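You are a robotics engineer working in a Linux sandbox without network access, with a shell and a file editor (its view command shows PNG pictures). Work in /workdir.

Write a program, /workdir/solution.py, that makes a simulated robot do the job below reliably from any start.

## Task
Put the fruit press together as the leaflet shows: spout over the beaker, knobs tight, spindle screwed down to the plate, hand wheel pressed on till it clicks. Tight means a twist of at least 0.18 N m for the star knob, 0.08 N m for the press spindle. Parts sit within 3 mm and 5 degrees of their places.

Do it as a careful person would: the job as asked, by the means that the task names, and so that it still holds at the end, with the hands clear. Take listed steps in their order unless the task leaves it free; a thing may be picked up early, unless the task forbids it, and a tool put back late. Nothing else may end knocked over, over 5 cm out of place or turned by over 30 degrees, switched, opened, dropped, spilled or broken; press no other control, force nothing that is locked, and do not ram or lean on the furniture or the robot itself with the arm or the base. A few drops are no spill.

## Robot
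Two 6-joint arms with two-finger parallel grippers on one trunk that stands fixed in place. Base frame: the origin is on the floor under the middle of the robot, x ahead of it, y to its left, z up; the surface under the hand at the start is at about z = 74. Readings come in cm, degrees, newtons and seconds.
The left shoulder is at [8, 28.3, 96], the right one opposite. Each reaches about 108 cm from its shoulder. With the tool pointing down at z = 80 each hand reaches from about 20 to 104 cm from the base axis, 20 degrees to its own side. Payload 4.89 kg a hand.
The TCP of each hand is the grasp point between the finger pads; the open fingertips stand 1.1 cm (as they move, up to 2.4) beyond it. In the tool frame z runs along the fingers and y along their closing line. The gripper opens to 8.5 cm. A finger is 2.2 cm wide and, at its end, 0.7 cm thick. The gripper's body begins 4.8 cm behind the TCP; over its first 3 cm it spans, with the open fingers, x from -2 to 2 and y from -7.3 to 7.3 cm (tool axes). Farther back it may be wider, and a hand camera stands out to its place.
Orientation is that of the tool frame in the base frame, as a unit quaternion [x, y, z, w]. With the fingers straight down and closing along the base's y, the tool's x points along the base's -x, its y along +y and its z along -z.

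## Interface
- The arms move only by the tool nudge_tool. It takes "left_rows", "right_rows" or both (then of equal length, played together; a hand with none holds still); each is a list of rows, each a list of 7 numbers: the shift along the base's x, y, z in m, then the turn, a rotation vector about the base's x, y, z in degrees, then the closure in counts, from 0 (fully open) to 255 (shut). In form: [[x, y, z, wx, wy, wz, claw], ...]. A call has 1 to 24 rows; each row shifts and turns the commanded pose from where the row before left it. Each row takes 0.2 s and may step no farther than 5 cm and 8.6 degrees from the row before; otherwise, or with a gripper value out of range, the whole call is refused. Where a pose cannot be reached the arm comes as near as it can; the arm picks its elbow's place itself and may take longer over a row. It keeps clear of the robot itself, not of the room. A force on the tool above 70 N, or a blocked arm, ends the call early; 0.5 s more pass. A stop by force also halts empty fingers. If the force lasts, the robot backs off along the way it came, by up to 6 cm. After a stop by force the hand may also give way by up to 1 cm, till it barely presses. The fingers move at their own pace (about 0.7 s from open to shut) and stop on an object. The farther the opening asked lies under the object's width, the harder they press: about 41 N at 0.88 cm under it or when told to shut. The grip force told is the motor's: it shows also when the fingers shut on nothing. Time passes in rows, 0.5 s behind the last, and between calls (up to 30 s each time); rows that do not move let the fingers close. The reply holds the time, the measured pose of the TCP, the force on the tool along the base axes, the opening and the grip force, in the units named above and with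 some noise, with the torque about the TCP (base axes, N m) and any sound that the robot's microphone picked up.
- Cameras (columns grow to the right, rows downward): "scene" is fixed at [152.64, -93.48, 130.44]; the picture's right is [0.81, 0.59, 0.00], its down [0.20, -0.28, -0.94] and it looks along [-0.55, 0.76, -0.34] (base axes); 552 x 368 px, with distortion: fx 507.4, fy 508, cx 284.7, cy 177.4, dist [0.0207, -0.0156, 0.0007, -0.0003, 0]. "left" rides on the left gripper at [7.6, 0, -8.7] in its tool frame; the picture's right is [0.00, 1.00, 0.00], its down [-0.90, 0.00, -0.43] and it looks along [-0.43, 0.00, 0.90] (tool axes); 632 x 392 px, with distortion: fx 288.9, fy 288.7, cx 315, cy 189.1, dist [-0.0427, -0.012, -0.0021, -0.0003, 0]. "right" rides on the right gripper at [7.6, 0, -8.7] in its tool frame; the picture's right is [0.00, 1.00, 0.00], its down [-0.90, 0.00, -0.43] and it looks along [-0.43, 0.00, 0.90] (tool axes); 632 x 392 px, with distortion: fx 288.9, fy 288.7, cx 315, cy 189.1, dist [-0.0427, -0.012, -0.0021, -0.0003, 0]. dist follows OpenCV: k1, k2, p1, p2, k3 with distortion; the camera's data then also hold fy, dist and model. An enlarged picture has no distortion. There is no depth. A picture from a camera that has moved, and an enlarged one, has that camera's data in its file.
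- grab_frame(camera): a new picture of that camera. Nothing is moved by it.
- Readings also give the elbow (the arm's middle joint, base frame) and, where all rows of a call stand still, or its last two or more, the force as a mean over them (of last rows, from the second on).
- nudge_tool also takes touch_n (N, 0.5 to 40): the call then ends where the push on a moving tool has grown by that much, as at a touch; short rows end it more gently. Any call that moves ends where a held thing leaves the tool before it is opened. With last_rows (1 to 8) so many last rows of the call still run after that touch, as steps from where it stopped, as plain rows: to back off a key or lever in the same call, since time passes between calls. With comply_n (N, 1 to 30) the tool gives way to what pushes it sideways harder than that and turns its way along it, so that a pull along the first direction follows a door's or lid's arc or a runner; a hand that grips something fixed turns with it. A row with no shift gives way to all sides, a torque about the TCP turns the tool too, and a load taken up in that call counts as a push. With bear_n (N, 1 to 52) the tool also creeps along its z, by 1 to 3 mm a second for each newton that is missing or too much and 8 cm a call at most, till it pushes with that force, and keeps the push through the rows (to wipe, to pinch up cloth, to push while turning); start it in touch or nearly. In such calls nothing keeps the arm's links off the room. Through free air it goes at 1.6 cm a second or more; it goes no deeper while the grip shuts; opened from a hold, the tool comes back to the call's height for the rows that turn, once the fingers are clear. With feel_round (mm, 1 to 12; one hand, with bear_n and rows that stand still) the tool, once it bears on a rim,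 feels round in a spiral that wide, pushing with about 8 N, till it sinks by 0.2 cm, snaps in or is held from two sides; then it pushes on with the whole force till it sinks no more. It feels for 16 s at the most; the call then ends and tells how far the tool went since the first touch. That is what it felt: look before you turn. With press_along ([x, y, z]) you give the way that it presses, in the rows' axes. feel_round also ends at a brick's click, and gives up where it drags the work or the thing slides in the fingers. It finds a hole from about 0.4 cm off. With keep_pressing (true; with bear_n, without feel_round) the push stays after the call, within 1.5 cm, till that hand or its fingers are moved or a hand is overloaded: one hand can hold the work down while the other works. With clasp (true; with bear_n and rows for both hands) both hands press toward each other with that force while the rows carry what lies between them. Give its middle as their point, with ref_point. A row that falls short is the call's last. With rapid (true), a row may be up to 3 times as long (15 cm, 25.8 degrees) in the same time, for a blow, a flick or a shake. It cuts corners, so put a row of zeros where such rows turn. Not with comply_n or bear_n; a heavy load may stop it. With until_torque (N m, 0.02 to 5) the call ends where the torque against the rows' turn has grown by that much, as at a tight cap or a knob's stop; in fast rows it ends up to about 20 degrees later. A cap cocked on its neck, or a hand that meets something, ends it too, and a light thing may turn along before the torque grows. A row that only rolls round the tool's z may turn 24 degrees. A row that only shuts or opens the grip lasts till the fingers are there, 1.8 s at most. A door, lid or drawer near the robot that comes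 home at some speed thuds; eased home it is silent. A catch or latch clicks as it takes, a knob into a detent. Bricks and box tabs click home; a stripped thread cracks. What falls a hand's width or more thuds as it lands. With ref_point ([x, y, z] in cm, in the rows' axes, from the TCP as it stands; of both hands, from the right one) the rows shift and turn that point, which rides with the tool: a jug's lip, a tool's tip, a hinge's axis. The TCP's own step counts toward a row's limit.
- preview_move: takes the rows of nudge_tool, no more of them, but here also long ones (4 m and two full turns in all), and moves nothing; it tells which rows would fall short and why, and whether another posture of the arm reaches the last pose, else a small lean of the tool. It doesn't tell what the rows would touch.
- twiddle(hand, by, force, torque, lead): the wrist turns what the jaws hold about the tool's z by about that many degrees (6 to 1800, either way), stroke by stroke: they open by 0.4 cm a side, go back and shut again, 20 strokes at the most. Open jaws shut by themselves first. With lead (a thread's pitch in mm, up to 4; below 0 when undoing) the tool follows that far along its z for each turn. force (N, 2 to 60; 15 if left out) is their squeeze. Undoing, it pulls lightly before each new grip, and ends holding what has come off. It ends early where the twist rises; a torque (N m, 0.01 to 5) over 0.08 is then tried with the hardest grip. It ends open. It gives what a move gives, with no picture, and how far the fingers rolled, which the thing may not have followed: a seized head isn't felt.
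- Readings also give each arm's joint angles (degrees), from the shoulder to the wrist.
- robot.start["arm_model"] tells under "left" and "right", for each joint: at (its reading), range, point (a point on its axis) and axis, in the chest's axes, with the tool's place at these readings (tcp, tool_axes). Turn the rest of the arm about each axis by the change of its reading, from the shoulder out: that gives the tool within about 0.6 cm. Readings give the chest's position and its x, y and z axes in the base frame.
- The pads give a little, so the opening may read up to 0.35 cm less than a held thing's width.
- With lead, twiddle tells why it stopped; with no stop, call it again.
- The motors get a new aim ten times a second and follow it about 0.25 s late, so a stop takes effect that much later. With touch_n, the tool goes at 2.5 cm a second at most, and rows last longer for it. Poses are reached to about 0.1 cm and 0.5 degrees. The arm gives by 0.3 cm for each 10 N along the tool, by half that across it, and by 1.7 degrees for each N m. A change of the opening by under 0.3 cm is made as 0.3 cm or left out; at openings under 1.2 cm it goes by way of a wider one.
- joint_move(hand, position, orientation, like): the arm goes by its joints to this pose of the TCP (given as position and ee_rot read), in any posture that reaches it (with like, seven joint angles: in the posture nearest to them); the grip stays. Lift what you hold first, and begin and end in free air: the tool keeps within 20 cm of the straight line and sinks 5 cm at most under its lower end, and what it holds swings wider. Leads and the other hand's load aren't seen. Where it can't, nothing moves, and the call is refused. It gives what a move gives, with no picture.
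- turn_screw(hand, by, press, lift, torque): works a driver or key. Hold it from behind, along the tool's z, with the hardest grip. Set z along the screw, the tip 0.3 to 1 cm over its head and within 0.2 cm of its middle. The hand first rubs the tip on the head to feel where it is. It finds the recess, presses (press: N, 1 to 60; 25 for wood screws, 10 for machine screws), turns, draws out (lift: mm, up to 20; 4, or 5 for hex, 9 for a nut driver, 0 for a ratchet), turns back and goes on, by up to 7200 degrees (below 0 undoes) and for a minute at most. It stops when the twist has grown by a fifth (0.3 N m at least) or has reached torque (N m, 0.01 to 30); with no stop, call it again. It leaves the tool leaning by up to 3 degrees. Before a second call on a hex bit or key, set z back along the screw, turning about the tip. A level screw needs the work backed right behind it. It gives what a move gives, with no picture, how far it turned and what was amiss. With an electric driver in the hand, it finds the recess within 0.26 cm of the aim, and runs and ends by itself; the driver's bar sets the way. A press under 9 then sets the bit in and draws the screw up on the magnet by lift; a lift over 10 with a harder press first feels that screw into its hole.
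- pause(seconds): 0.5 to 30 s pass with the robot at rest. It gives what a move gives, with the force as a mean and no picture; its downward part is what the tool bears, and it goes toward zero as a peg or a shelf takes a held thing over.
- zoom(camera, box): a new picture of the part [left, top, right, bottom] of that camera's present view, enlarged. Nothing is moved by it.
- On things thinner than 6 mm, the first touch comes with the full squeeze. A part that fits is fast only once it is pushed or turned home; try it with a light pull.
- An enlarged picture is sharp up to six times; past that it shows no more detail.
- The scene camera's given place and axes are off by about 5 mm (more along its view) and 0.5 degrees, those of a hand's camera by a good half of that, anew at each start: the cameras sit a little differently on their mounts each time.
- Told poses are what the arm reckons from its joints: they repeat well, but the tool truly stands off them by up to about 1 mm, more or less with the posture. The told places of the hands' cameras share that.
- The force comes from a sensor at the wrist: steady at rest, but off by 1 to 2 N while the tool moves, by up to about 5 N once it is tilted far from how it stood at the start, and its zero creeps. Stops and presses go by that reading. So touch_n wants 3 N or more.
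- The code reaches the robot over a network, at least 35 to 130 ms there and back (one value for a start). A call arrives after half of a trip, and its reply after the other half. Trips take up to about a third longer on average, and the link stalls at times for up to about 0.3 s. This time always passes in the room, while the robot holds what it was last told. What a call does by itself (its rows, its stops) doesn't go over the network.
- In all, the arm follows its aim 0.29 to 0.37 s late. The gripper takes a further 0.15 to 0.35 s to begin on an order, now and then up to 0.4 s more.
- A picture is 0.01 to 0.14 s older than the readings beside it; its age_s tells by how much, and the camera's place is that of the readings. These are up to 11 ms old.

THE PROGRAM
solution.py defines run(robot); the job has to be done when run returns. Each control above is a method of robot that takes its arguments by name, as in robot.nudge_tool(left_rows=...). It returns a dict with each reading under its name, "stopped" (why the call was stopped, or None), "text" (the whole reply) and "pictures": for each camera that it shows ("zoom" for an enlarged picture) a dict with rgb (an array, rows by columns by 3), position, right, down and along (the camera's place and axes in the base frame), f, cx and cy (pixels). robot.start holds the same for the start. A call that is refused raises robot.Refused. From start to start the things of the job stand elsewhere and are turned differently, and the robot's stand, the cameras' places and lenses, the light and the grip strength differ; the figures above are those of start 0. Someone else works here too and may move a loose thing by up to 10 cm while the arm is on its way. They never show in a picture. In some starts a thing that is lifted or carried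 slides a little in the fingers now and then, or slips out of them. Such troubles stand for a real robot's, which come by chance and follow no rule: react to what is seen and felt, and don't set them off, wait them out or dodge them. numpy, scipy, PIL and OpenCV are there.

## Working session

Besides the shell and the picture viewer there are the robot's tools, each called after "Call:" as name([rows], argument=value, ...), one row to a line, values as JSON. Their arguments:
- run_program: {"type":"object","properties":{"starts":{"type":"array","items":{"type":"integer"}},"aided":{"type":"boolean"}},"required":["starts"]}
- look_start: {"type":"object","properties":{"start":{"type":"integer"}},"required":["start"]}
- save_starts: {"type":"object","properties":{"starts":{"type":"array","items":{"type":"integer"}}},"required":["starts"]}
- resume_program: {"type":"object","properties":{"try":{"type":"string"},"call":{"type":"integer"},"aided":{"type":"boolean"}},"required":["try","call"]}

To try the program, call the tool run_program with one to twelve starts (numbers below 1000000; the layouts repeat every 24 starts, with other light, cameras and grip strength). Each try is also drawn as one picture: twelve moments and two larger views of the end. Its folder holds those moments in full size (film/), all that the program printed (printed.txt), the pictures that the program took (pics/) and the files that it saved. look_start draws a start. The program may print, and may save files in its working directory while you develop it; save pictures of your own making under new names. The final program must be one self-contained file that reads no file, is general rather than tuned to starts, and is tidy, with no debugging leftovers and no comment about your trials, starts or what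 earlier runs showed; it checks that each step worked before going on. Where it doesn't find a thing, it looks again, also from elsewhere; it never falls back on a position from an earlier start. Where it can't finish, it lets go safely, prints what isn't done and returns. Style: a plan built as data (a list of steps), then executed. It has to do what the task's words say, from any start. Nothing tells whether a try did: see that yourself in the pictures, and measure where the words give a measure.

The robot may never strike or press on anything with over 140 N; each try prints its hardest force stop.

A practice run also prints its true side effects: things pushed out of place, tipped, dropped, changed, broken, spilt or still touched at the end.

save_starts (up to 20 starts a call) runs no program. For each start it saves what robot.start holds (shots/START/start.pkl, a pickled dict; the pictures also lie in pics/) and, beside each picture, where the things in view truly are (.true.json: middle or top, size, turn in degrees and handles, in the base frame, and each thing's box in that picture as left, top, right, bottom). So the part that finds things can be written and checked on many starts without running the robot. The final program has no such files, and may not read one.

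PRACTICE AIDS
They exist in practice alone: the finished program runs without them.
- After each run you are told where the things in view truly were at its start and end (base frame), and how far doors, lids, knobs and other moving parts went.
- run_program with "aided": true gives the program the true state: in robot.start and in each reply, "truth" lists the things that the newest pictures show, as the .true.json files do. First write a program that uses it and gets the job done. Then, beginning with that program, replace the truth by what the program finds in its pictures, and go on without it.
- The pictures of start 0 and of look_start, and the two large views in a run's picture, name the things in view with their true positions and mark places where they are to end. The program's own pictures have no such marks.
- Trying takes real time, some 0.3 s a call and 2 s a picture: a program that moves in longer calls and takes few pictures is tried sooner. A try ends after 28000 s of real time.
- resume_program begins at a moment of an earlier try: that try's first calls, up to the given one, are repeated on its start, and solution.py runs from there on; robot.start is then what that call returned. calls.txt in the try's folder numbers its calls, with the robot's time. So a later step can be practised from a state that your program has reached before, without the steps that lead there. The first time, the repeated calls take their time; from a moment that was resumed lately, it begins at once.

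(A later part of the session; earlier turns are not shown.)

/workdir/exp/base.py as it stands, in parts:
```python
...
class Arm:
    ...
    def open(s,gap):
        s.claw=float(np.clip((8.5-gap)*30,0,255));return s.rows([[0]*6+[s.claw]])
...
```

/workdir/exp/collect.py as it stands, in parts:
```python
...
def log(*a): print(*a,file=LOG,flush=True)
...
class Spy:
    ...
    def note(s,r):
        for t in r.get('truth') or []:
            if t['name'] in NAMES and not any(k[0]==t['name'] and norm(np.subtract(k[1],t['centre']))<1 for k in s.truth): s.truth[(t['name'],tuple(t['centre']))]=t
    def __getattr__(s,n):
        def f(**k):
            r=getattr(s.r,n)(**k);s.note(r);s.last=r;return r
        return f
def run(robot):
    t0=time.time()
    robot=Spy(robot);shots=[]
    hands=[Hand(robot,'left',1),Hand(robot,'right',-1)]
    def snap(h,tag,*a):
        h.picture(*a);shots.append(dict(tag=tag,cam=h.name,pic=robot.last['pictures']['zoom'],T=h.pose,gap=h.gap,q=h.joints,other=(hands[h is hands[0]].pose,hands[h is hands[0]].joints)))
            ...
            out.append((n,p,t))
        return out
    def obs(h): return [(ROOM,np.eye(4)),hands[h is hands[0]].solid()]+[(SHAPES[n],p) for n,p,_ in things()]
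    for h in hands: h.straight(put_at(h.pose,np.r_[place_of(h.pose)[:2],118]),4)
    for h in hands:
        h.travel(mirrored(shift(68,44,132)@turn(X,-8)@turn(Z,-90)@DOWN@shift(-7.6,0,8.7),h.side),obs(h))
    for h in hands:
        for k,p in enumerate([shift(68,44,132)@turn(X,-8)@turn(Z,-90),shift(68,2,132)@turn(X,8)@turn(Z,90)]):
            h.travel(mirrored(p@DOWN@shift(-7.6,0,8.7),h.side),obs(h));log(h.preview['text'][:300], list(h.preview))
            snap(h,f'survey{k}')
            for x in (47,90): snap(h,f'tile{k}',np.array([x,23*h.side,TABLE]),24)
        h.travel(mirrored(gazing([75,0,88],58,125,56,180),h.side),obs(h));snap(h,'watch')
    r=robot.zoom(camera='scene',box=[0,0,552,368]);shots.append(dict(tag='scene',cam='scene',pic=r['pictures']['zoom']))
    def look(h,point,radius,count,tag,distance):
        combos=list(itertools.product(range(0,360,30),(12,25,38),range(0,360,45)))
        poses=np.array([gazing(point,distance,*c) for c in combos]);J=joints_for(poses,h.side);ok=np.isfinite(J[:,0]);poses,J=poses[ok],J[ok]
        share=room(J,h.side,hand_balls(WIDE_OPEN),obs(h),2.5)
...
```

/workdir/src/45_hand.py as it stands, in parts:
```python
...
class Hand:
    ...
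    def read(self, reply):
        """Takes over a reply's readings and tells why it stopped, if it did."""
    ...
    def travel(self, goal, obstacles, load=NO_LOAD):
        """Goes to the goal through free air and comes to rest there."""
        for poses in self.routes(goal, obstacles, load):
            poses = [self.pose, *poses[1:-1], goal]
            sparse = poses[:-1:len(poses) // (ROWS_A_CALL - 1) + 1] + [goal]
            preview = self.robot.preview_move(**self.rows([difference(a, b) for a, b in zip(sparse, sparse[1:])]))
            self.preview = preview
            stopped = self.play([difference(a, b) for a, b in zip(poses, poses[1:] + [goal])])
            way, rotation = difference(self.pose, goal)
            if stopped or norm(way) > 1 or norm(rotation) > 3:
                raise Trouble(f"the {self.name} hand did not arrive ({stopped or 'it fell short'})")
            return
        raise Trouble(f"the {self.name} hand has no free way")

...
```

Call:
run_program(starts=[4,10,9], aided=true)

```text
start 4: the program ran to its end; ended at 149 s after 129 calls; force stops 0; side effects: none; picture: runs/013_start4/film.png
truly, at the start (base frame, cm): fruit press foot middle [73.0, 1.0, 82.2], turned 90.0 degrees; juice beaker middle [85.9, 35.7, 76.5], turned -95.0 degrees; juice pan middle [67.1, -19.9, 76.1], turned 84.0 degrees; press basket middle [82.7, -27.1, 78.3], turned -176.0 degrees; pressing plate middle [68.5, 20.5, 76.4], turned 90.0 degrees; cross beam middle [60.2, 26.0, 76.3], turned 90.0 degrees; star knob middle [79.8, 14.0, 75.4], turned -12.0 degrees; star knob middle [91.3, 29.3, 75.7], turned -91.0 degrees; press spindle middle [79.2, 23.6, 76.0], turned 159.0 degrees; hand wheel middle [68.5, 31.8, 76.2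], turned 90.0 degrees; fruit press leaflet middle [43.8, 2.8, 87.3], turned 94.0 degrees; press basket board middle [73.4, -20.6, 74.4], turned 84.0 degrees; press beam board middle [73.0, 26.0, 75.6], turned 90.0 degrees; kitchen scale tare button middle [59.4, 69.5, 91.9], slid to -0.0 (shut 0.0, open 0.2); tub of oat flakes middle [39.0, 73.0, 96.0], turned -90.0 degrees
truly, at the end (base frame, cm): fruit press foot middle [73.0, 1.0, 82.2], turned 90.0 degrees; juice beaker middle [85.9, 35.7, 76.5], turned -95.0 degrees; juice pan middle [67.1, -19.9, 76.1], turned 84.0 degrees; press basket middle [82.7, -27.1, 78.3], turned -176.0 degrees; pressing plate middle [68.5, 20.5, 76.4], turned 90.0 degrees; cross beam middle [60.2, 26.0, 76.3], turned 90.0 degrees; star knob middle [79.8, 14.0, 75.4], turned -12.0 degrees; star knob middle [91.3, 29.3, 75.7], turned -91.0 degrees; press spindle middle [79.2, 23.6, 76.0], turned 159.0 degrees; hand wheel middle [68.5, 31.8, 76.2], turned 90.0 degrees
truly, parts that move: kitchen scale tare button slides from 0 (shut) to 2 (open) mm: -0 at the start, -0 to -0 on the way, -0 at the end
real 154.43944382667542 1798710549.0586853

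start 10: the program crashed; ended at 122 s after 84 calls; force stops 0; side effects: none; picture: runs/013_start10/film.png
truly, at the start (base frame, cm): fruit press foot middle [88.3, -4.8, 82.2], turned 87.0 degrees; juice beaker middle [102.2, 30.8, 76.5], turned 50.0 degrees; juice pan middle [80.8, -32.8, 76.2], turned 142.0 degrees; press basket middle [101.7, -28.9, 78.3], turned -167.0 degrees; pressing plate middle [83.5, 15.5, 76.4], turned 90.0 degrees; cross beam middle [75.2, 21.0, 76.3], turned 90.0 degrees; star knob middle [92.5, 13.8, 75.8], turned 90.0 degrees; star knob middle [110.0, 24.4, 75.0], turned 11.0 degrees; press spindle middle [92.0, 21.0, 78.9], turned 90.0 degrees; hand wheel middle [89.0, 31.9, 76.2], turned -147.0 degrees; fruit press leaflet middle [58.4, 1.4, 87.3], turned 85.0 degrees; press basket board middle [88.0, -25.5, 74.4], turned 90.0 degrees; tub of oat flakes middle [54.0, 68.0, 96.0], turned -90.0 degrees; kitchen scale tare button middle [74.4, 64.5, 91.9], slid to -0.0 (shut 0.0, open 0.2)
truly, at the end (base frame, cm): fruit press foot middle [88.3, -4.8, 82.2], turned 87.0 degrees; juice beaker middle [102.2, 30.8, 76.5], turned 50.0 degrees; juice pan middle [80.8, -32.8, 76.2], turned 142.0 degrees; press basket middle [101.7, -28.9, 78.3], turned -167.0 degrees; pressing plate middle [83.5, 15.5, 76.4], turned 90.0 degrees; cross beam middle [75.2, 21.0, 76.3], turned 90.0 degrees; star knob middle [92.5, 13.8, 75.8], turned 90.0 degrees; star knob middle [110.0, 24.4, 75.0], turned 11.0 degrees; press spindle middle [92.0, 21.0, 78.9], turned 90.0 degrees; hand wheel middle [89.0, 31.9, 76.2], turned -147.0 degrees; press beam board middle [88.0, 21.0, 75.6], turned 90.0 degrees; kitchen scale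 tare button middle [74.4, 64.5, 91.9], slid to -0.0 (shut 0.0, open 0.2); kitchen scale middle [83.0, 70.0, 90.9], turned -90.0 degrees
truly, parts that move: kitchen scale tare button slides from 0 (shut) to 2 (open) mm: -0 at the start, -0 to -0 on the way, -0 at the end
Traceback (most recent call last):
  File "solution.py", line 738, in run
    look(h,np.array(t['centre'])+np.random.uniform(-1,1,3)*[1,1,0],11 if n in('beam','pan') else 8,2,n,28)
    ~~~~^^^^^^^^^^^^^^^^^^^^^^^^^^^^^^^^^^^^^^^^^^^^^^^^^^^^^^^^^^^^^^^^^^^^^^^^^^^^^^^^^^^^^^^^^^^^^^^^^^
  File "solution.py", line 730, in look
    h.travel(poses[i],obs(h));snap(h,tag,point,radius);log(tag,h.name,robot.last.get('clock'),J[i],ways[i],share[i].round(2),h.preview['text'][:150])
    ~~~~~~~~^^^^^^^^^^^^^^^^^
  File "solution.py", line 658, in travel
    raise Trouble(f"the {self.name} hand did not arrive ({stopped or 'it fell short'})")
<run_path>.Trouble: the left hand did not arrive (it fell short)

start 9: the program ran to its end; ended at 153 s after 127 calls; force stops 0; side effects: none; picture: runs/013_start9/film.png
truly, at the start (base frame, cm): fruit press foot middle [59.2, -0.8, 82.2], turned -82.0 degrees; juice beaker middle [33.6, -26.4, 75.7], turned 2.0 degrees; juice pan middle [68.5, 22.9, 76.1], turned 113.0 degrees; press basket middle [50.5, 24.4, 78.3], turned -94.0 degrees; pressing plate middle [66.5, -20.5, 76.4], turned -90.0 degrees; cross beam middle [74.8, -26.0, 76.3], turned -90.0 degrees; star knob middle [57.3, -16.6, 75.8], turned 32.0 degrees; star knob middle [57.5, -33.2, 75.8], turned -90.0 degrees; press spindle middle [58.0, -26.0, 78.9], turned -90.0 degrees; hand wheel middle [66.5, -31.8, 76.2], turned -90.0 degrees; press beam board middle [62.0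, -26.0, 75.6], turned -90.0 degrees; press basket board middle [62.4, 20.6, 74.4], turned -91.0 degrees; kitchen scale tare button middle [75.6, -69.5, 91.9], slid to -0.0 (shut 0.0, open 0.2); kitchen scale middle [67.0, -75.0, 90.9], turned 90.0 degrees
truly, at the end (base frame, cm): fruit press foot middle [59.2, -0.8, 82.2], turned -82.0 degrees; juice beaker middle [33.6, -26.4, 75.7], turned 2.0 degrees; juice pan middle [68.5, 22.9, 76.1], turned 113.0 degrees; press basket middle [50.5, 24.4, 78.3], turned -94.0 degrees; pressing plate middle [66.5, -20.5, 76.4], turned -90.0 degrees; cross beam middle [74.8, -26.0, 76.3], turned -90.0 degrees; star knob middle [57.3, -16.6, 75.8], turned 32.0 degrees; star knob middle [57.5, -33.2, 75.8], turned -90.0 degrees; press spindle middle [58.0, -26.0, 78.9], turned -90.0 degrees; hand wheel middle [66.5, -31.8, 76.2], turned -90.0 degrees
truly, parts that move: kitchen scale tare button slides from 0 (shut) to 2 (open) mm: -0 at the start, -0 to -0 on the way, -0 at the end
real 157.45983815193176 1798710549.0559807
```

```bash
cd /workdir; cat runs/013_start10/log.txt | cut -c1-260; tail -3 runs/013_start10/calls.txt; python3 - <<'E'
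import pickle,cv2,numpy as np,sys
sys.path.insert(0,'tmp')
d=pickle.load(open('runs/013_start4/data.pkl','rb'))
ims=[]
for s in d['shots']:
    im=cv2.imdecode(s['pic']['rgb'],1)[...,::-1].copy();im=cv2.resize(im,(316,195),interpolation=cv2.INTER_AREA);cv2.putText(im,f"{s['tag']} {s['cam']} {s['pic']['f']:.0f}",(3,12),0,.45,(0,0,255),1);ims.append(im)
ims+= [0*ims[0]]*(-len(ims)%6)
cv2.imwrite('tmp/m.png',np.vstack([np.hstack(ims[i:i+6]) for i in range(0,len(ims),6)]))
E
```

```text
every row is in reach ['stopped', 'text', 'every row is in reach', 'truth', 'pictures']
every row is in reach ['stopped', 'text', 'every row is in reach', 'truth', 'pictures']
every row is in reach ['stopped', 'text', 'every row is in reach', 'truth', 'pictures']
every row is in reach ['stopped', 'text', 'every row is in reach', 'truth', 'pictures']
foot left None [ 15.38  34.3   79.31 140.81  79.27 -83.45] [-0.31  0.53  0.79] 0.8 every row is in reach
foot left None [ 22.51  34.65  79.19 142.93  90.19  63.9 ] [-0.62  0.    0.79] 0.78 every row is in reach
foot left None [ 11.93  43.52  57.12 116.5   70.5  150.8 ] [0.   0.21 0.98] 0.37 every row is in reach
foot left None [  34.71   43.04   68.56  138.83  116.16 -169.15] [-0.37 -0.21  0.91] 0.39 every row is in reach
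foot left None [   3.59   38.43   78.7   138.34   54.74 -164.41] [-0.    0.62  0.79] 0.7 every row is in reach
beaker left None [ -13.71   64.25   27.97   96.87   61.25 -143.96] [0.   0.62 0.79] 0.87 every row is in reach
beaker left None [  -9.82   45.55   92.5   184.61   70.57 -162.61] [-0.53  0.31  0.79] 0.77 every row is in reach
plate left None [  12.04   30.3    93.91  148.95   93.27 -152.54] [-0.18  0.1   0.98] 0.98 every row is in reach
plate left None [  -4.05   34.48   84.65  128.92   62.47 -133.09] [0.   0.62 0.79] 0.98 every row is in reach
beam left None [  -3.1    22.73   98.11  130.94   75.41 -134.49] [0.   0.42 0.91] 1.0 every row is in reach
beam left None [  21.96   32.79   86.63  125.12  118.38 -162.83] [ 0.   -0.42  0.91] 0.85 every row is in reach
knob left None [   3.88   38.7    83.2   148.71   78.78 -140.09] [-0.21  0.37  0.91] 0.68 every row is in reach
knob left None [ 13.73  41.37  78.35 147.07 100.32  82.65] [-0.53 -0.31  0.79] 0.47 every row is in reach
82 112.2 s preview_move
83 117.8 s nudge_tool
84 121.8 s nudge_tool
```

View /workdir/tmp/m.png

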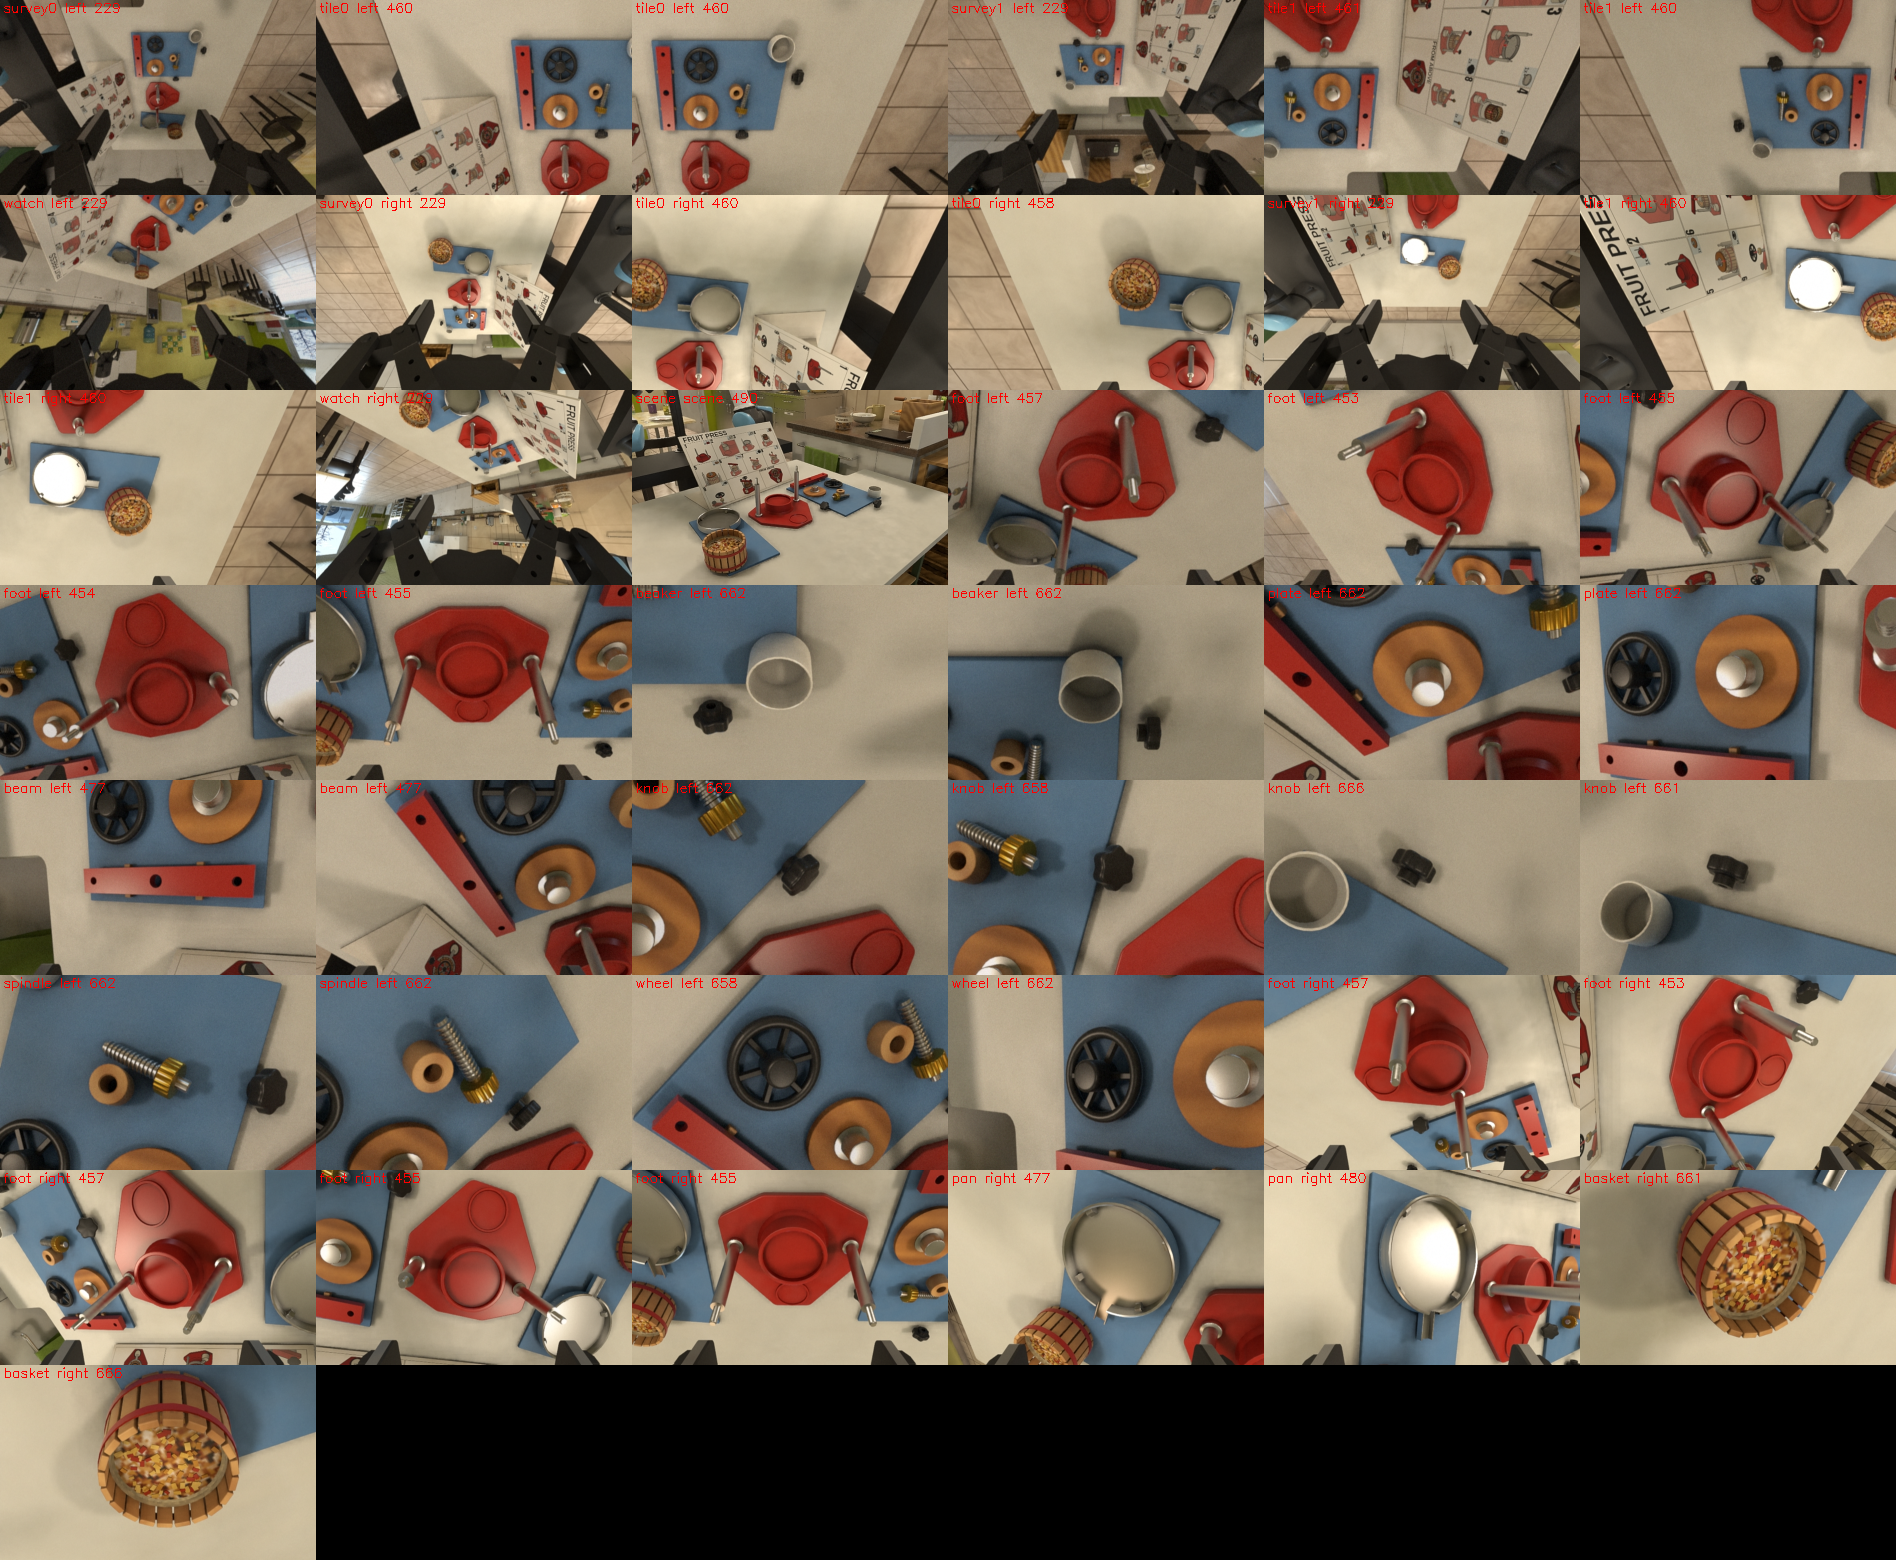

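```bash
cd /workdir; python3 - <<'E'
p='/workdir/src/45_hand.py'; s=open(p).read()
s=s.replace('''            self.preview = preview
''','''            if "every row is in reach" not in preview["text"]:
                continue
''')
open(p,'w').write(s)
p='/workdir/exp/collect.py'; s=open(p).read()
s=s.replace(";log(h.preview['text'][:300], list(h.preview))","").replace(",h.preview['text'][:150]","")
s=s.replace("s.note(r);s.last=r;return r","""s.note(r);s.last=r
            if n=='preview_move' and 'every row is in reach' not in r['text']: log('PREVIEW',r['text'][:700])
            if n=='nudge_tool':
                ex=[l for l in r['text'].split('\\n') if not any(l.startswith(w) for w in ['left_','right_','chest','clock','left joints','right joints'])]
                if ex: log('NUDGE',ex,r['left_joint angles'],r['right_joint angles'])
            return r""")
s=s.replace("""            h.travel(poses[i],obs(h));snap""","""            for _ in range(8):
                try: h.travel(poses[i],obs(h));break
                except Trouble as e:
                    log('TROUBLE',e,J[i],h.joints);cost[i]=np.inf;i=np.argmin(cost+np.abs(J-h.joints).max(1)/8)
            snap""")
open(p,'w').write(s)
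E
cat src/*.py exp/collect.py > solution.py; mkdir -p data; cp runs/013_start4/data.pkl data/4.pkl; cp runs/013_start9/data.pkl data/9.pkl
```

```text
(no output)
```

Call:
run_program(starts=[0,2,10,11,14,17,19,20,21,22,23,13], aided=true)

```text
start 0: the program ran to its end; ended at 174 s after 129 calls; force stops 0; side effects: none; picture: runs/014_start0/film.png
truly, at the start (base frame, cm): fruit press foot middle [75.3, 1.4, 82.2], turned -86.0 degrees; juice beaker middle [92.7, 38.8, 76.1], turned -41.0 degrees; juice pan middle [70.3, -28.2, 76.1], turned -6.0 degrees; press basket middle [90.6, -24.9, 78.3], turned -40.0 degrees; pressing plate middle [73.5, 20.5, 76.4], turned 90.0 degrees; cross beam middle [65.2, 26.0, 76.3], turned 90.0 degrees; star knob middle [87.9, 27.8, 75.8], turned 26.0 degrees; star knob middle [99.5, 29.9, 75.0], turned -134.0 degrees; press spindle middle [82.0, 26.0, 78.9], turned 90.0 degrees; hand wheel middle [76.5, 36.1, 76.2], turned -58.0 degrees; fruit press leaflet middle [50.5, 2.9, 87.3], turned 90.0 degrees; kitchen scale tare button middle [64.4, 69.5, 91.9], slid to -0.0 (shut 0.0, open 0.2); press beam board middle [78.0, 26.0, 75.6], turned 90.0 degrees; press basket board middle [78.0, -20.5, 74.4], turned 90.0 degrees; tub of oat flakes middle [44.0, 73.0, 96.0], turned -90.0 degrees; green tea towel middle [41.9, 57.9, 65.0], its own corners [[29.3, 57.3, 48.8], [53.4, 56.9, 48.0], [54.1, 59.1, 55.2], [30.4, 58.4, 54.5]], 5% lying open
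truly, at the end (base frame, cm): fruit press foot middle [75.3, 1.4, 82.2], turned -86.0 degrees; juice beaker middle [92.7, 38.8, 76.1], turned -41.0 degrees; juice pan middle [70.3, -28.2, 76.1], turned -6.0 degrees; press basket middle [90.6, -24.9, 78.3], turned -40.0 degrees; pressing plate middle [73.5, 20.5, 76.4], turned 90.0 degrees; cross beam middle [65.2, 26.0, 76.3], turned 90.0 degrees; star knob middle [87.9, 27.8, 75.8], turned 26.0 degrees; star knob middle [99.5, 29.9, 75.0], turned -134.0 degrees; press spindle middle [82.0, 26.0, 78.9], turned 90.0 degrees; hand wheel middle [76.5, 36.1, 76.2], turned -58.0 degrees
truly, parts that move: kitchen scale tare button slides from 0 (shut) to 2 (open) mm: -0 at the start, -0 to -0 on the way, -0 at the end
real 176.78963923454285 1798710841.5052183

start 2: the program ran to its end; ended at 160 s after 130 calls; force stops 0; side effects: none; picture: runs/014_start2/film.png
truly, at the start (base frame, cm): fruit press foot middle [73.0, 1.0, 82.2], turned 90.0 degrees; juice beaker middle [89.0, 37.3, 76.4], turned -66.0 degrees; juice pan middle [66.0, -20.3, 76.1], turned 84.0 degrees; press basket middle [82.8, -26.1, 78.3], turned 56.0 degrees; pressing plate middle [68.5, 20.5, 76.4], turned 90.0 degrees; cross beam middle [60.2, 26.0, 76.3], turned 90.0 degrees; star knob middle [77.5, 18.8, 75.8], turned 90.0 degrees; star knob middle [87.1, 26.2, 75.8], turned 7.0 degrees; press spindle middle [81.8, 24.4, 76.0], turned 89.0 degrees; hand wheel middle [68.5, 31.8, 76.2], turned 90.0 degrees; press beam board middle [73.0, 26.0, 75.6], turned 90.0 degrees; fruit press leaflet middle [43.5, -4.5, 87.3], turned 91.0 degrees; press basket board middle [72.4, -20.9, 74.4], turned 84.0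 degrees; kitchen scale middle [68.0, 75.0, 90.9], turned -90.0 degrees
truly, at the end (base frame, cm): fruit press foot middle [73.0, 1.0, 82.2], turned 90.0 degrees; juice beaker middle [89.0, 37.3, 76.4], turned -66.0 degrees; juice pan middle [66.0, -20.3, 76.1], turned 84.0 degrees; press basket middle [82.8, -26.1, 78.3], turned 56.0 degrees; pressing plate middle [68.5, 20.5, 76.4], turned 90.0 degrees; cross beam middle [60.2, 26.0, 76.3], turned 90.0 degrees; star knob middle [77.5, 18.8, 75.8], turned 90.0 degrees; star knob middle [87.1, 26.2, 75.8], turned 7.0 degrees; press spindle middle [81.8, 24.4, 76.0], turned 89.0 degrees; hand wheel middle [68.5, 31.8, 76.2], turned 90.0 degrees
real 168.24266242980957 1798710862.7129695

start 10: the program ran to its end; ended at 208 s after 139 calls; force stops 0; side effects: none; picture: runs/014_start10/film.png
truly, at the start (base frame, cm): fruit press foot middle [88.3, -4.8, 82.2], turned 87.0 degrees; juice beaker middle [102.2, 30.8, 76.5], turned 50.0 degrees; juice pan middle [80.8, -32.8, 76.2], turned 142.0 degrees; press basket middle [101.7, -28.9, 78.3], turned -167.0 degrees; pressing plate middle [83.5, 15.5, 76.4], turned 90.0 degrees; cross beam middle [75.2, 21.0, 76.3], turned 90.0 degrees; star knob middle [92.5, 13.8, 75.8], turned 90.0 degrees; star knob middle [110.0, 24.4, 75.0], turned 11.0 degrees; press spindle middle [92.0, 21.0, 78.9], turned 90.0 degrees; hand wheel middle [89.0, 31.9, 76.2], turned -147.0 degrees; fruit press leaflet middle [58.4, 1.4, 87.3], turned 85.0 degrees; press basket board middle [88.0, -25.5, 74.4], turned 90.0 degrees; tub of oat flakes middle [54.0, 68.0, 96.0], turned -90.0 degrees; kitchen scale tare button middle [74.4, 64.5, 91.9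], slid to -0.0 (shut 0.0, open 0.2)
truly, at the end (base frame, cm): fruit press foot middle [88.3, -4.8, 82.2], turned 87.0 degrees; juice beaker middle [102.2, 30.8, 76.5], turned 50.0 degrees; juice pan middle [80.8, -32.8, 76.2], turned 142.0 degrees; press basket middle [101.7, -28.9, 78.3], turned -167.0 degrees; pressing plate middle [83.5, 15.5, 76.4], turned 90.0 degrees; cross beam middle [75.2, 21.0, 76.3], turned 90.0 degrees; star knob middle [92.5, 13.8, 75.8], turned 90.0 degrees; star knob middle [110.0, 24.4, 75.0], turned 11.0 degrees; press spindle middle [92.0, 21.0, 78.9], turned 90.0 degrees; hand wheel middle [89.0, 31.9, 76.2], turned -147.0 degrees; tub of oat flakes middle [54.0, 68.0, 96.0], turned -90.0 degrees
truly, parts that move: kitchen scale tare button slides from 0 (shut) to 2 (open) mm: -0 at the start, -0 to -0 on the way, -0 at the end
real 207.37507486343384 1798710865.023626

start 11: the program ran to its end; ended at 158 s after 130 calls; force stops 0; side effects: none; picture: runs/014_start11/film.png
truly, at the start (base frame, cm): fruit press foot middle [64.9, 3.4, 82.2], turned 171.0 degrees; juice beaker middle [44.6, -20.2, 75.7], turned 98.0 degrees; juice pan middle [73.4, 25.5, 76.1], turned -90.0 degrees; press basket middle [54.0, 31.1, 78.3], turned 77.0 degrees; pressing plate middle [71.5, -15.5, 76.4], turned -90.0 degrees; cross beam middle [79.8, -21.0, 76.3], turned -90.0 degrees; star knob middle [56.5, -13.9, 75.8], turned -39.0 degrees; star knob middle [54.1, -30.8, 75.8], turned -123.0 degrees; press spindle middle [62.5, -24.2, 76.0], turned 142.0 degrees; hand wheel middle [68.9, -32.6, 76.1], turned 165.0 degrees; press basket board middle [67.0, 25.5, 74.4], turned -90.0 degrees; kitchen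 scale tare button middle [80.6, -64.5, 91.9], slid to -0.0 (shut 0.0, open 0.2); kitchen scale middle [72.0, -70.0, 90.9], turned 90.0 degrees; press beam board middle [67.0, -21.0, 75.6], turned -90.0 degrees; fruit press leaflet middle [96.3, 5.1, 87.3], turned -94.0 degrees
truly, at the end (base frame, cm): fruit press foot middle [64.9, 3.4, 82.2], turned 171.0 degrees; juice beaker middle [44.6, -20.2, 75.7], turned 98.0 degrees; juice pan middle [73.4, 25.5, 76.1], turned -90.0 degrees; press basket middle [54.0, 31.1, 78.3], turned 77.0 degrees; pressing plate middle [71.5, -15.5, 76.4], turned -90.0 degrees; cross beam middle [79.8, -21.0, 76.3], turned -90.0 degrees; star knob middle [56.5, -13.9, 75.8], turned -39.0 degrees; star knob middle [54.1, -30.8, 75.8], turned -123.0 degrees; press spindle middle [62.5, -24.2, 76.0], turned 142.0 degrees; hand wheel middle [68.9, -32.6, 76.1], turned 165.0 degrees
truly, parts that move: kitchen scale tare button slides from 0 (shut) to 2 (open) mm: -0 at the start, -0 to -0 on the way, -0 at the end
real 169.14010167121887 1798710886.8892395

start 14: the program ran to its end; ended at 167 s after 131 calls; force stops 0; side effects: none; picture: runs/014_start14/film.png
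truly, at the start (base frame, cm): fruit press foot middle [71.0, 0.4, 82.2], turned -1.0 degrees; juice beaker middle [89.4, 23.8, 76.3], turned -137.0 degrees; juice pan middle [65.7, -20.0, 76.1], turned -89.0 degrees; press basket middle [84.2, -20.0, 78.3], turned -140.0 degrees; pressing plate middle [69.2, 23.6, 76.4], turned 9.0 degrees; cross beam middle [54.3, 27.2, 74.7], turned 92.0 degrees; star knob middle [77.5, 18.8, 75.8], turned 90.0 degrees; star knob middle [83.7, 33.0, 75.8], turned 73.0 degrees; press spindle middle [82.4, 16.5, 76.0], turned -176.0 degrees; hand wheel middle [68.5, 38.0, 76.0], turned 30.0 degrees; fruit press leaflet middle [43.0, 4.6, 87.3], turned 90.0 degrees; press beam board middle [73.0, 26.0, 75.6], turned 90.0 degrees; press basket board middle [72.6, -19.5, 74.4], turned 92.0 degrees
truly, at the end (base frame, cm): fruit press foot middle [71.0, 0.4, 82.2], turned -1.0 degrees; juice beaker middle [89.4, 23.8, 76.3], turned -137.0 degrees; juice pan middle [65.7, -20.0, 76.1], turned -89.0 degrees; press basket middle [84.2, -20.0, 78.3], turned -140.0 degrees; pressing plate middle [69.2, 23.6, 76.4], turned 9.0 degrees; cross beam middle [54.3, 27.2, 74.7], turned 92.0 degrees; star knob middle [77.5, 18.8, 75.8], turned 90.0 degrees; star knob middle [83.7, 33.0, 75.8], turned 73.0 degrees; press spindle middle [82.4, 16.5, 76.0], turned -176.0 degrees; hand wheel middle [68.5, 38.0, 76.0], turned 30.0 degrees
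real 176.11087226867676 1798710864.6599994

start 17: the program ran to its end; ended at 162 s after 129 calls; force stops 0; side effects: none; picture: runs/014_start17/film.png
truly, at the start (base frame, cm): fruit press foot middle [83.5, 7.0, 82.2], turned 178.0 degrees; juice beaker middle [104.8, 32.9, 75.7], turned -84.0 degrees; juice pan middle [75.7, -15.0, 76.1], turned 87.0 degrees; press basket middle [91.3, -24.3, 78.2], turned -3.0 degrees; pressing plate middle [78.5, 25.5, 76.4], turned 90.0 degrees; cross beam middle [70.2, 31.0, 76.3], turned 90.0 degrees; star knob middle [90.1, 26.6, 75.8], turned 149.0 degrees; star knob middle [92.6, 38.5, 75.8], turned 93.0 degrees; press spindle middle [94.0, 33.1, 76.0], turned -47.0 degrees; hand wheel middle [78.5, 36.8, 76.2], turned 90.0 degrees; kitchen scale tare button middle [69.4, 74.5, 91.9], slid to -0.0 (shut 0.0, open 0.2); tub of oat flakes middle [49.0, 78.0, 96.0], turned -90.0 degrees; fruit press leaflet middle [55.3, 19.0, 87.3], turned 88.0 degrees; press beam board middle [83.0, 31.0, 75.6], turned 90.0 degrees; kitchen scale middle [78.0, 80.0, 90.9], turned -90.0 degrees; green tea towel middle [46.9, 62.9, 65.0], its own corners [[34.3, 62.3, 48.8], [58.4, 61.9, 48.0], [59.1, 64.1, 55.2], [35.4, 63.4, 54.5]], 5% lying open
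truly, at the end (base frame, cm): fruit press foot middle [83.5, 7.0, 82.2], turned 178.0 degrees; juice beaker middle [104.8, 32.9, 75.7], turned -84.0 degrees; juice pan middle [75.7, -15.0, 76.1], turned 87.0 degrees; press basket middle [91.3, -24.3, 78.2], turned -3.0 degrees; pressing plate middle [78.5, 25.5, 76.4], turned 90.0 degrees; cross beam middle [70.2, 31.0, 76.3], turned 90.0 degrees; star knob middle [90.1, 26.6, 75.8], turned 149.0 degrees; star knob middle [92.6, 38.5, 75.8], turned 93.0 degrees; press spindle middle [94.0, 33.1, 76.0], turned -47.0 degrees; hand wheel middle [78.5, 36.8, 76.2], turned 90.0 degrees; fruit press leaflet middle [55.3, 19.0, 87.3], turned 88.0 degrees
truly, parts that move: kitchen scale tare button slides from 0 (shut) to 2 (open) mm: -0 at the start, -0 to -0 on the way, -0 at the end
real 161.03638863563538 1798710838.9955757

start 19: the program ran to its end; ended at 166 s after 129 calls; force stops 0; side effects: none; picture: runs/014_start19/film.png
truly, at the start (base frame, cm): fruit press foot middle [67.0, 4.0, 82.2], turned -90.0 degrees; juice beaker middle [50.9, -28.2, 76.2], turned 150.0 degrees; juice pan middle [72.9, 27.7, 76.1], turned 154.0 degrees; press basket middle [53.6, 25.0, 78.3], turned -44.0 degrees; pressing plate middle [72.2, -16.4, 76.4], turned -90.0 degrees; cross beam middle [81.2, -28.5, 76.1], turned -88.0 degrees; star knob middle [61.3, -14.8, 75.8], turned -179.0 degrees; star knob middle [63.5, -31.2, 75.8], turned 146.0 degrees; press spindle middle [60.3, -21.9, 76.0], turned 45.0 degrees; hand wheel middle [72.2, -27.7, 76.2], turned -90.0 degrees; press beam board middle [67.7, -21.8, 75.6], turned -90.0 degrees; press basket board middle [67.0, 25.5, 74.4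], turned -90.0 degrees; kitchen scale tare button middle [80.6, -64.5, 91.9], slid to -0.0 (shut 0.0, open 0.2)
truly, at the end (base frame, cm): fruit press foot middle [67.0, 4.0, 82.2], turned -90.0 degrees; juice beaker middle [50.9, -28.2, 76.2], turned 150.0 degrees; juice pan middle [72.9, 27.7, 76.1], turned 154.0 degrees; press basket middle [53.6, 25.0, 78.3], turned -44.0 degrees; pressing plate middle [72.2, -16.4, 76.4], turned -90.0 degrees; cross beam middle [81.2, -28.5, 76.1], turned -88.0 degrees; star knob middle [61.3, -14.8, 75.8], turned -179.0 degrees; star knob middle [63.5, -31.2, 75.8], turned 146.0 degrees; press spindle middle [60.3, -21.9, 76.0], turned 45.0 degrees; hand wheel middle [72.2, -27.7, 76.2], turned -90.0 degrees
truly, parts that move: kitchen scale tare button slides from 0 (shut) to 2 (open) mm: -0 at the start, -0 to -0 on the way, -0 at the end
real 174.46571230888367 1798710889.5602677

start 20: the program ran to its end; ended at 196 s after 136 calls; force stops 0; side effects: none; picture: runs/014_start20/film.png
truly, at the start (base frame, cm): fruit press foot middle [83.0, 1.0, 82.2], turned 90.0 degrees; juice beaker middle [107.0, 28.9, 75.7], turned 21.0 degrees; juice pan middle [74.9, -20.6, 76.1], turned -170.0 degrees; press basket middle [91.7, -30.3, 78.1], turned 56.0 degrees; pressing plate middle [82.8, 19.4, 76.4], turned -14.0 degrees; cross beam middle [70.2, 26.0, 76.3], turned 90.0 degrees; star knob middle [92.8, 20.3, 75.8], turned 92.0 degrees; star knob middle [98.3, 39.8, 75.7], turned -8.0 degrees; press spindle middle [94.0, 25.2, 76.0], turned -72.0 degrees; hand wheel middle [78.5, 31.8, 76.2], turned 90.0 degrees; kitchen scale tare button middle [69.4, 69.5, 91.9], slid to -0.0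 (shut 0.0, open 0.2); fruit press leaflet middle [54.0, 2.5, 87.3], turned 93.0 degrees; press beam board middle [83.0, 26.0, 75.6], turned 90.0 degrees; tub of oat flakes middle [49.0, 73.0, 96.0], turned -90.0 degrees; press basket board middle [83.0, -20.5, 74.4], turned 90.0 degrees; kitchen scale middle [78.0, 75.0, 90.9], turned -90.0 degrees
truly, at the end (base frame, cm): fruit press foot middle [83.0, 1.0, 82.2], turned 90.0 degrees; juice beaker middle [107.0, 28.9, 75.7], turned 21.0 degrees; juice pan middle [74.9, -20.6, 76.1], turned -170.0 degrees; press basket middle [91.7, -30.3, 78.1], turned 56.0 degrees; pressing plate middle [82.8, 19.4, 76.4], turned -14.0 degrees; cross beam middle [70.2, 26.0, 76.3], turned 90.0 degrees; star knob middle [92.8, 20.3, 75.8], turned 92.0 degrees; star knob middle [98.3, 39.8, 75.7], turned -8.0 degrees; press spindle middle [94.0, 25.2, 76.0], turned -72.0 degrees; hand wheel middle [78.5, 31.8, 76.2], turned 90.0 degrees
truly, parts that move: kitchen scale tare button slides from 0 (shut) to 2 (open) mm: -0 at the start, -0 to -0 on the way, -0 at the end
real 199.83587169647217 1798710841.9448857

start 21: the program ran to its end; ended at 183 s after 133 calls; force stops 0; side effects: none; picture: runs/014_start21/film.png
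truly, at the start (base frame, cm): fruit press foot middle [74.7, 0.2, 82.2], turned -88.0 degrees; juice beaker middle [101.9, 28.3, 75.7], turned 85.0 degrees; juice pan middle [69.5, -23.8, 76.1], turned -160.0 degrees; press basket middle [87.6, -29.2, 78.2], turned 127.0 degrees; pressing plate middle [73.5, 20.5, 76.4], turned 90.0 degrees; cross beam middle [65.2, 26.0, 76.3], turned 90.0 degrees; star knob middle [82.5, 18.8, 75.8], turned 90.0 degrees; star knob middle [91.1, 29.5, 75.8], turned 109.0 degrees; press spindle middle [85.0, 27.7, 76.0], turned -124.0 degrees; hand wheel middle [73.7, 37.4, 76.1], turned -129.0 degrees; press basket board middle [77.3, -21.0, 74.4], turned 91.0 degrees; press beam board middle [78.0, 26.0, 75.6], turned 90.0 degrees; kitchen scale tare button middle [64.4, 69.5, 91.9], slid to -0.0 (shut 0.0, open 0.2); fruit press leaflet middle [48.3, 4.3, 87.3], turned 92.0 degrees; kitchen scale middle [73.0, 75.0, 90.9], turned -90.0 degrees; tub of oat flakes middle [44.0, 73.0, 96.0], turned -90.0 degrees
truly, at the end (base frame, cm): fruit press foot middle [74.7, 0.2, 82.2], turned -88.0 degrees; juice beaker middle [101.9, 28.3, 75.7], turned 85.0 degrees; juice pan middle [69.5, -23.8, 76.1], turned -160.0 degrees; press basket middle [87.6, -29.2, 78.2], turned 127.0 degrees; pressing plate middle [73.5, 20.5, 76.4], turned 90.0 degrees; cross beam middle [65.2, 26.0, 76.3], turned 90.0 degrees; star knob middle [82.5, 18.8, 75.8], turned 90.0 degrees; star knob middle [91.1, 29.5, 75.8], turned 109.0 degrees; press spindle middle [85.0, 27.7, 76.0], turned -124.0 degrees; hand wheel middle [73.7, 37.4, 76.1], turned -129.0 degrees
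truly, parts that move: kitchen scale tare button slides from 0 (shut) to 2 (open) mm: -0 at the start, -0 to -0 on the way, -0 at the end
real 185.46809720993042 1798710841.8805842

start 22: the program ran to its end; ended at 173 s after 132 calls; force stops 0; side effects: none; picture: runs/014_start22/film.png
truly, at the start (base frame, cm): fruit press foot middle [83.5, 1.0, 82.2], turned 96.0 degrees; juice beaker middle [98.3, 29.3, 76.5], turned 179.0 degrees; juice pan middle [78.9, -22.5, 76.1], turned -4.0 degrees; press basket middle [97.1, -22.8, 78.3], turned 58.0 degrees; pressing plate middle [78.5, 20.5, 76.4], turned 90.0 degrees; cross beam middle [66.5, 33.7, 75.3], turned 78.0 degrees; star knob middle [90.8, 16.3, 75.8], turned -172.0 degrees; star knob middle [96.2, 36.9, 75.8], turned 9.0 degrees; press spindle middle [85.5, 28.3, 76.0], turned 153.0 degrees; hand wheel middle [78.3, 37.6, 76.1], turned -14.0 degrees; press basket board middle [83.0, -20.5, 74.4], turned 90.0 degrees; fruit press leaflet middle [54.2, -1.6, 87.3], turned 91.0 degrees; press beam board middle [83.0, 26.0, 75.6], turned 90.0 degrees; kitchen scale tare button middle [69.4, 69.5, 91.9], slid to -0.0 (shut 0.0, open 0.2); tub of oat flakes middle [49.0, 73.0, 96.0], turned -90.0 degrees
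truly, at the end (base frame, cm): fruit press foot middle [83.5, 1.0, 82.2], turned 96.0 degrees; juice beaker middle [98.3, 29.3, 76.5], turned 179.0 degrees; juice pan middle [78.9, -22.5, 76.1], turned -4.0 degrees; press basket middle [97.1, -22.8, 78.3], turned 58.0 degrees; pressing plate middle [78.5, 20.5, 76.4], turned 90.0 degrees; cross beam middle [66.5, 33.7, 75.3], turned 78.0 degrees; star knob middle [90.8, 16.3, 75.8], turned -172.0 degrees; star knob middle [96.2, 36.9, 75.8], turned 9.0 degrees; press spindle middle [85.5, 28.3, 76.0], turned 153.0 degrees; hand wheel middle [78.3, 37.6, 76.1], turned -14.0 degrees
truly, parts that move: kitchen scale tare button slides from 0 (shut) to 2 (open) mm: -0 at the start, -0 to -0 on the way, -0 at the end
real 178.56322312355042 1798710863.0643597

start 23: the program ran to its end; ended at 164 s after 131 calls; force stops 0; side effects: none; picture: runs/014_start23/film.png
truly, at the start (base frame, cm): fruit press foot middle [73.0, 1.0, 82.2], turned 90.0 degrees; juice beaker middle [85.1, 37.8, 76.3], turned -59.0 degrees; juice pan middle [64.2, -25.3, 76.1], turned 94.0 degrees; press basket middle [86.3, -26.3, 78.3], turned -68.0 degrees; pressing plate middle [68.4, 18.4, 76.4], turned 92.0 degrees; cross beam middle [58.1, 33.2, 76.0], turned 79.0 degrees; star knob middle [83.7, 19.8, 75.8], turned 50.0 degrees; star knob middle [91.8, 26.3, 75.0], turned 27.0 degrees; press spindle middle [77.0, 26.0, 78.9], turned 90.0 degrees; hand wheel middle [68.5, 31.8, 76.2], turned 90.0 degrees; press basket board middle [72.6, -19.0, 74.4], turned 89.0 degrees; press beam board middle [73.0, 26.0, 75.6], turned 90.0 degrees; kitchen scale tare button middle [59.4, 69.5, 91.9], slid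 to -0.0 (shut 0.0, open 0.2); fruit press leaflet middle [44.0, 1.0, 87.3], turned 90.0 degrees; kitchen scale middle [68.0, 75.0, 90.9], turned -90.0 degrees; tub of oat flakes middle [39.0, 73.0, 96.0], turned -90.0 degrees
truly, at the end (base frame, cm): fruit press foot middle [73.0, 1.0, 82.2], turned 90.0 degrees; juice beaker middle [85.1, 37.8, 76.3], turned -59.0 degrees; juice pan middle [64.2, -25.3, 76.1], turned 94.0 degrees; press basket middle [86.3, -26.3, 78.3], turned -68.0 degrees; pressing plate middle [68.4, 18.4, 76.4], turned 92.0 degrees; cross beam middle [58.1, 33.2, 76.0], turned 79.0 degrees; star knob middle [83.7, 19.8, 75.8], turned 50.0 degrees; star knob middle [91.8, 26.3, 75.0], turned 27.0 degrees; press spindle middle [77.0, 26.0, 78.9], turned 90.0 degrees; hand wheel middle [68.5, 31.8, 76.2], turned 90.0 degrees
truly, parts that move: kitchen scale tare button slides from 0 (shut) to 2 (open) mm: -0 at the start, -0 to -0 on the way, -0 at the end
real 173.8629505634308 1798710884.9798315

start 13: the program ran to its end; ended at 179 s after 131 calls; force stops 0; side effects: none; picture: runs/014_start13/film.png
truly, at the start (base frame, cm): fruit press foot middle [73.5, 0.5, 82.2], turned 92.0 degrees; juice beaker middle [100.4, 28.2, 75.7], turned 70.0 degrees; juice pan middle [66.8, -19.7, 76.1], turned -91.0 degrees; press basket middle [81.9, -20.9, 78.3], turned 89.0 degrees; pressing plate middle [68.5, 20.5, 76.4], turned 90.0 degrees; cross beam middle [60.2, 26.0, 76.3], turned 90.0 degrees; star knob middle [77.5, 18.8, 75.8], turned 90.0 degrees; star knob middle [84.0, 36.4, 75.8], turned 136.0 degrees; press spindle middle [83.1, 19.5, 76.0], turned 45.0 degrees; hand wheel middle [69.3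, 36.8, 76.2], turned -159.0 degrees; press basket board middle [72.5, -20.7, 74.4], turned 89.0 degrees; press beam board middle [73.0, 26.0, 75.6], turned 90.0 degrees; fruit press leaflet middle [44.4, -3.6, 87.3], turned 93.0 degrees; kitchen scale tare button middle [59.4, 69.5, 91.9], slid to -0.0 (shut 0.0, open 0.2); kitchen scale middle [68.0, 75.0, 90.9], turned -90.0 degrees
truly, at the end (base frame, cm): fruit press foot middle [73.5, 0.5, 82.2], turned 92.0 degrees; juice beaker middle [100.4, 28.2, 75.7], turned 70.0 degrees; juice pan middle [66.8, -19.7, 76.1], turned -91.0 degrees; press basket middle [81.9, -20.9, 78.3], turned 89.0 degrees; pressing plate middle [68.5, 20.5, 76.4], turned 90.0 degrees; cross beam middle [60.2, 26.0, 76.3], turned 90.0 degrees; star knob middle [77.5, 18.8, 75.8], turned 90.0 degrees; star knob middle [84.0, 36.4, 75.8], turned 136.0 degrees; press spindle middle [83.1, 19.5, 76.0], turned 45.0 degrees; hand wheel middle [69.3, 36.8, 76.2], turned -159.0 degrees
truly, parts that move: kitchen scale tare button slides from 0 (shut) to 2 (open) mm: -0 at the start, -0 to -0 on the way, -0 at the end
real 184.42057275772095 1798710890.1544192
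```

```bash
cd /workdir; for d in runs/014_*; do cp $d/data.pkl data/${d##*start}.pkl; done; grep -h -E "PREVIEW|NUDGE|TROUBLE|^row" runs/014_*/log.txt | cut -c1-330 | awk '!s[substr($0,1,60)]++' | head -24
```

```text
NUDGE ['the left forearm leant on something, up to 19 N', 'stops so far: 1', 'stopped in row 16 (left hand): the arm was blocked; the commanded pose is now the measured one'] [-9.6, 57.6, 0.0, 70.9, 174.4, 59.1, 153.3] [-21.5, -16.9, 0.0, 109.2, 103.8, 50.4, -72.2]
TROUBLE the left hand did not arrive (stopped in row 16 (left hand): the arm was blocked; the commanded pose is now the measured one) [ -9.56  58.58  71.02 175.25  59.43 153.57] [ -9.6  57.6  70.9 174.4  59.1 153.3]
NUDGE ['the left forearm leant on something, up to 8 N', 'stops so far: 1'] [-8.6, 61.9, 0.0, 45.2, 132.7, 62.2, 165.2] [-21.5, -16.9, 0.0, 109.2, 103.8, 50.4, -72.2]
NUDGE ['stops so far: 1'] [-6.5, 57.4, 0.0, 58.3, 149.4, 67.7, 150.5] [-21.5, -16.9, 0.0, 109.2, 103.8, 50.4, -72.2]
NUDGE ['stops so far: 1'] [-8.7, 34.1, 0.0, 91.8, 151.6, 61.8, 164.9] [-21.5, -16.9, 0.0, 109.2, 103.8, 50.4, -72.2]
NUDGE ['stops so far: 1'] [8.6, 35.4, 0.0, 83.9, 147.4, 98.1, 78.5] [-21.5, -16.9, 0.0, 109.2, 103.8, 50.4, -72.2]
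NUDGE ['stops so far: 1'] [-3.8, 34.3, 0.0, 81.9, 133.5, 86.8, 69.2] [-21.6, -16.9, 0.0, 109.2, 103.8, 50.4, -72.2]
NUDGE ['stops so far: 1'] [-16.6, 49.4, 0.0, 53.8, 95.6, 61.9, 135.3] [-21.6, -16.9, 0.0, 109.2, 103.8, 50.4, -72.2]
NUDGE ['stops so far: 1'] [-20.8, -5.4, 0.0, 99.7, 102.5, 52.0, -35.6] [-21.6, -16.9, 0.0, 109.2, 103.8, 50.4, -72.2]
NUDGE ['stops so far: 1'] [-21.7, -17.0, 0.0, 109.1, 103.4, 50.1, -72.9] [-21.6, -16.9, 0.0, 109.2, 103.8, 50.4, -72.2]
NUDGE ['stops so far: 1'] [-21.7, -16.9, 0.0, 109.1, 103.3, 50.2, -72.9] [7.4, 29.4, 0.0, 87.0, 142.0, 75.7, -90.9]
```

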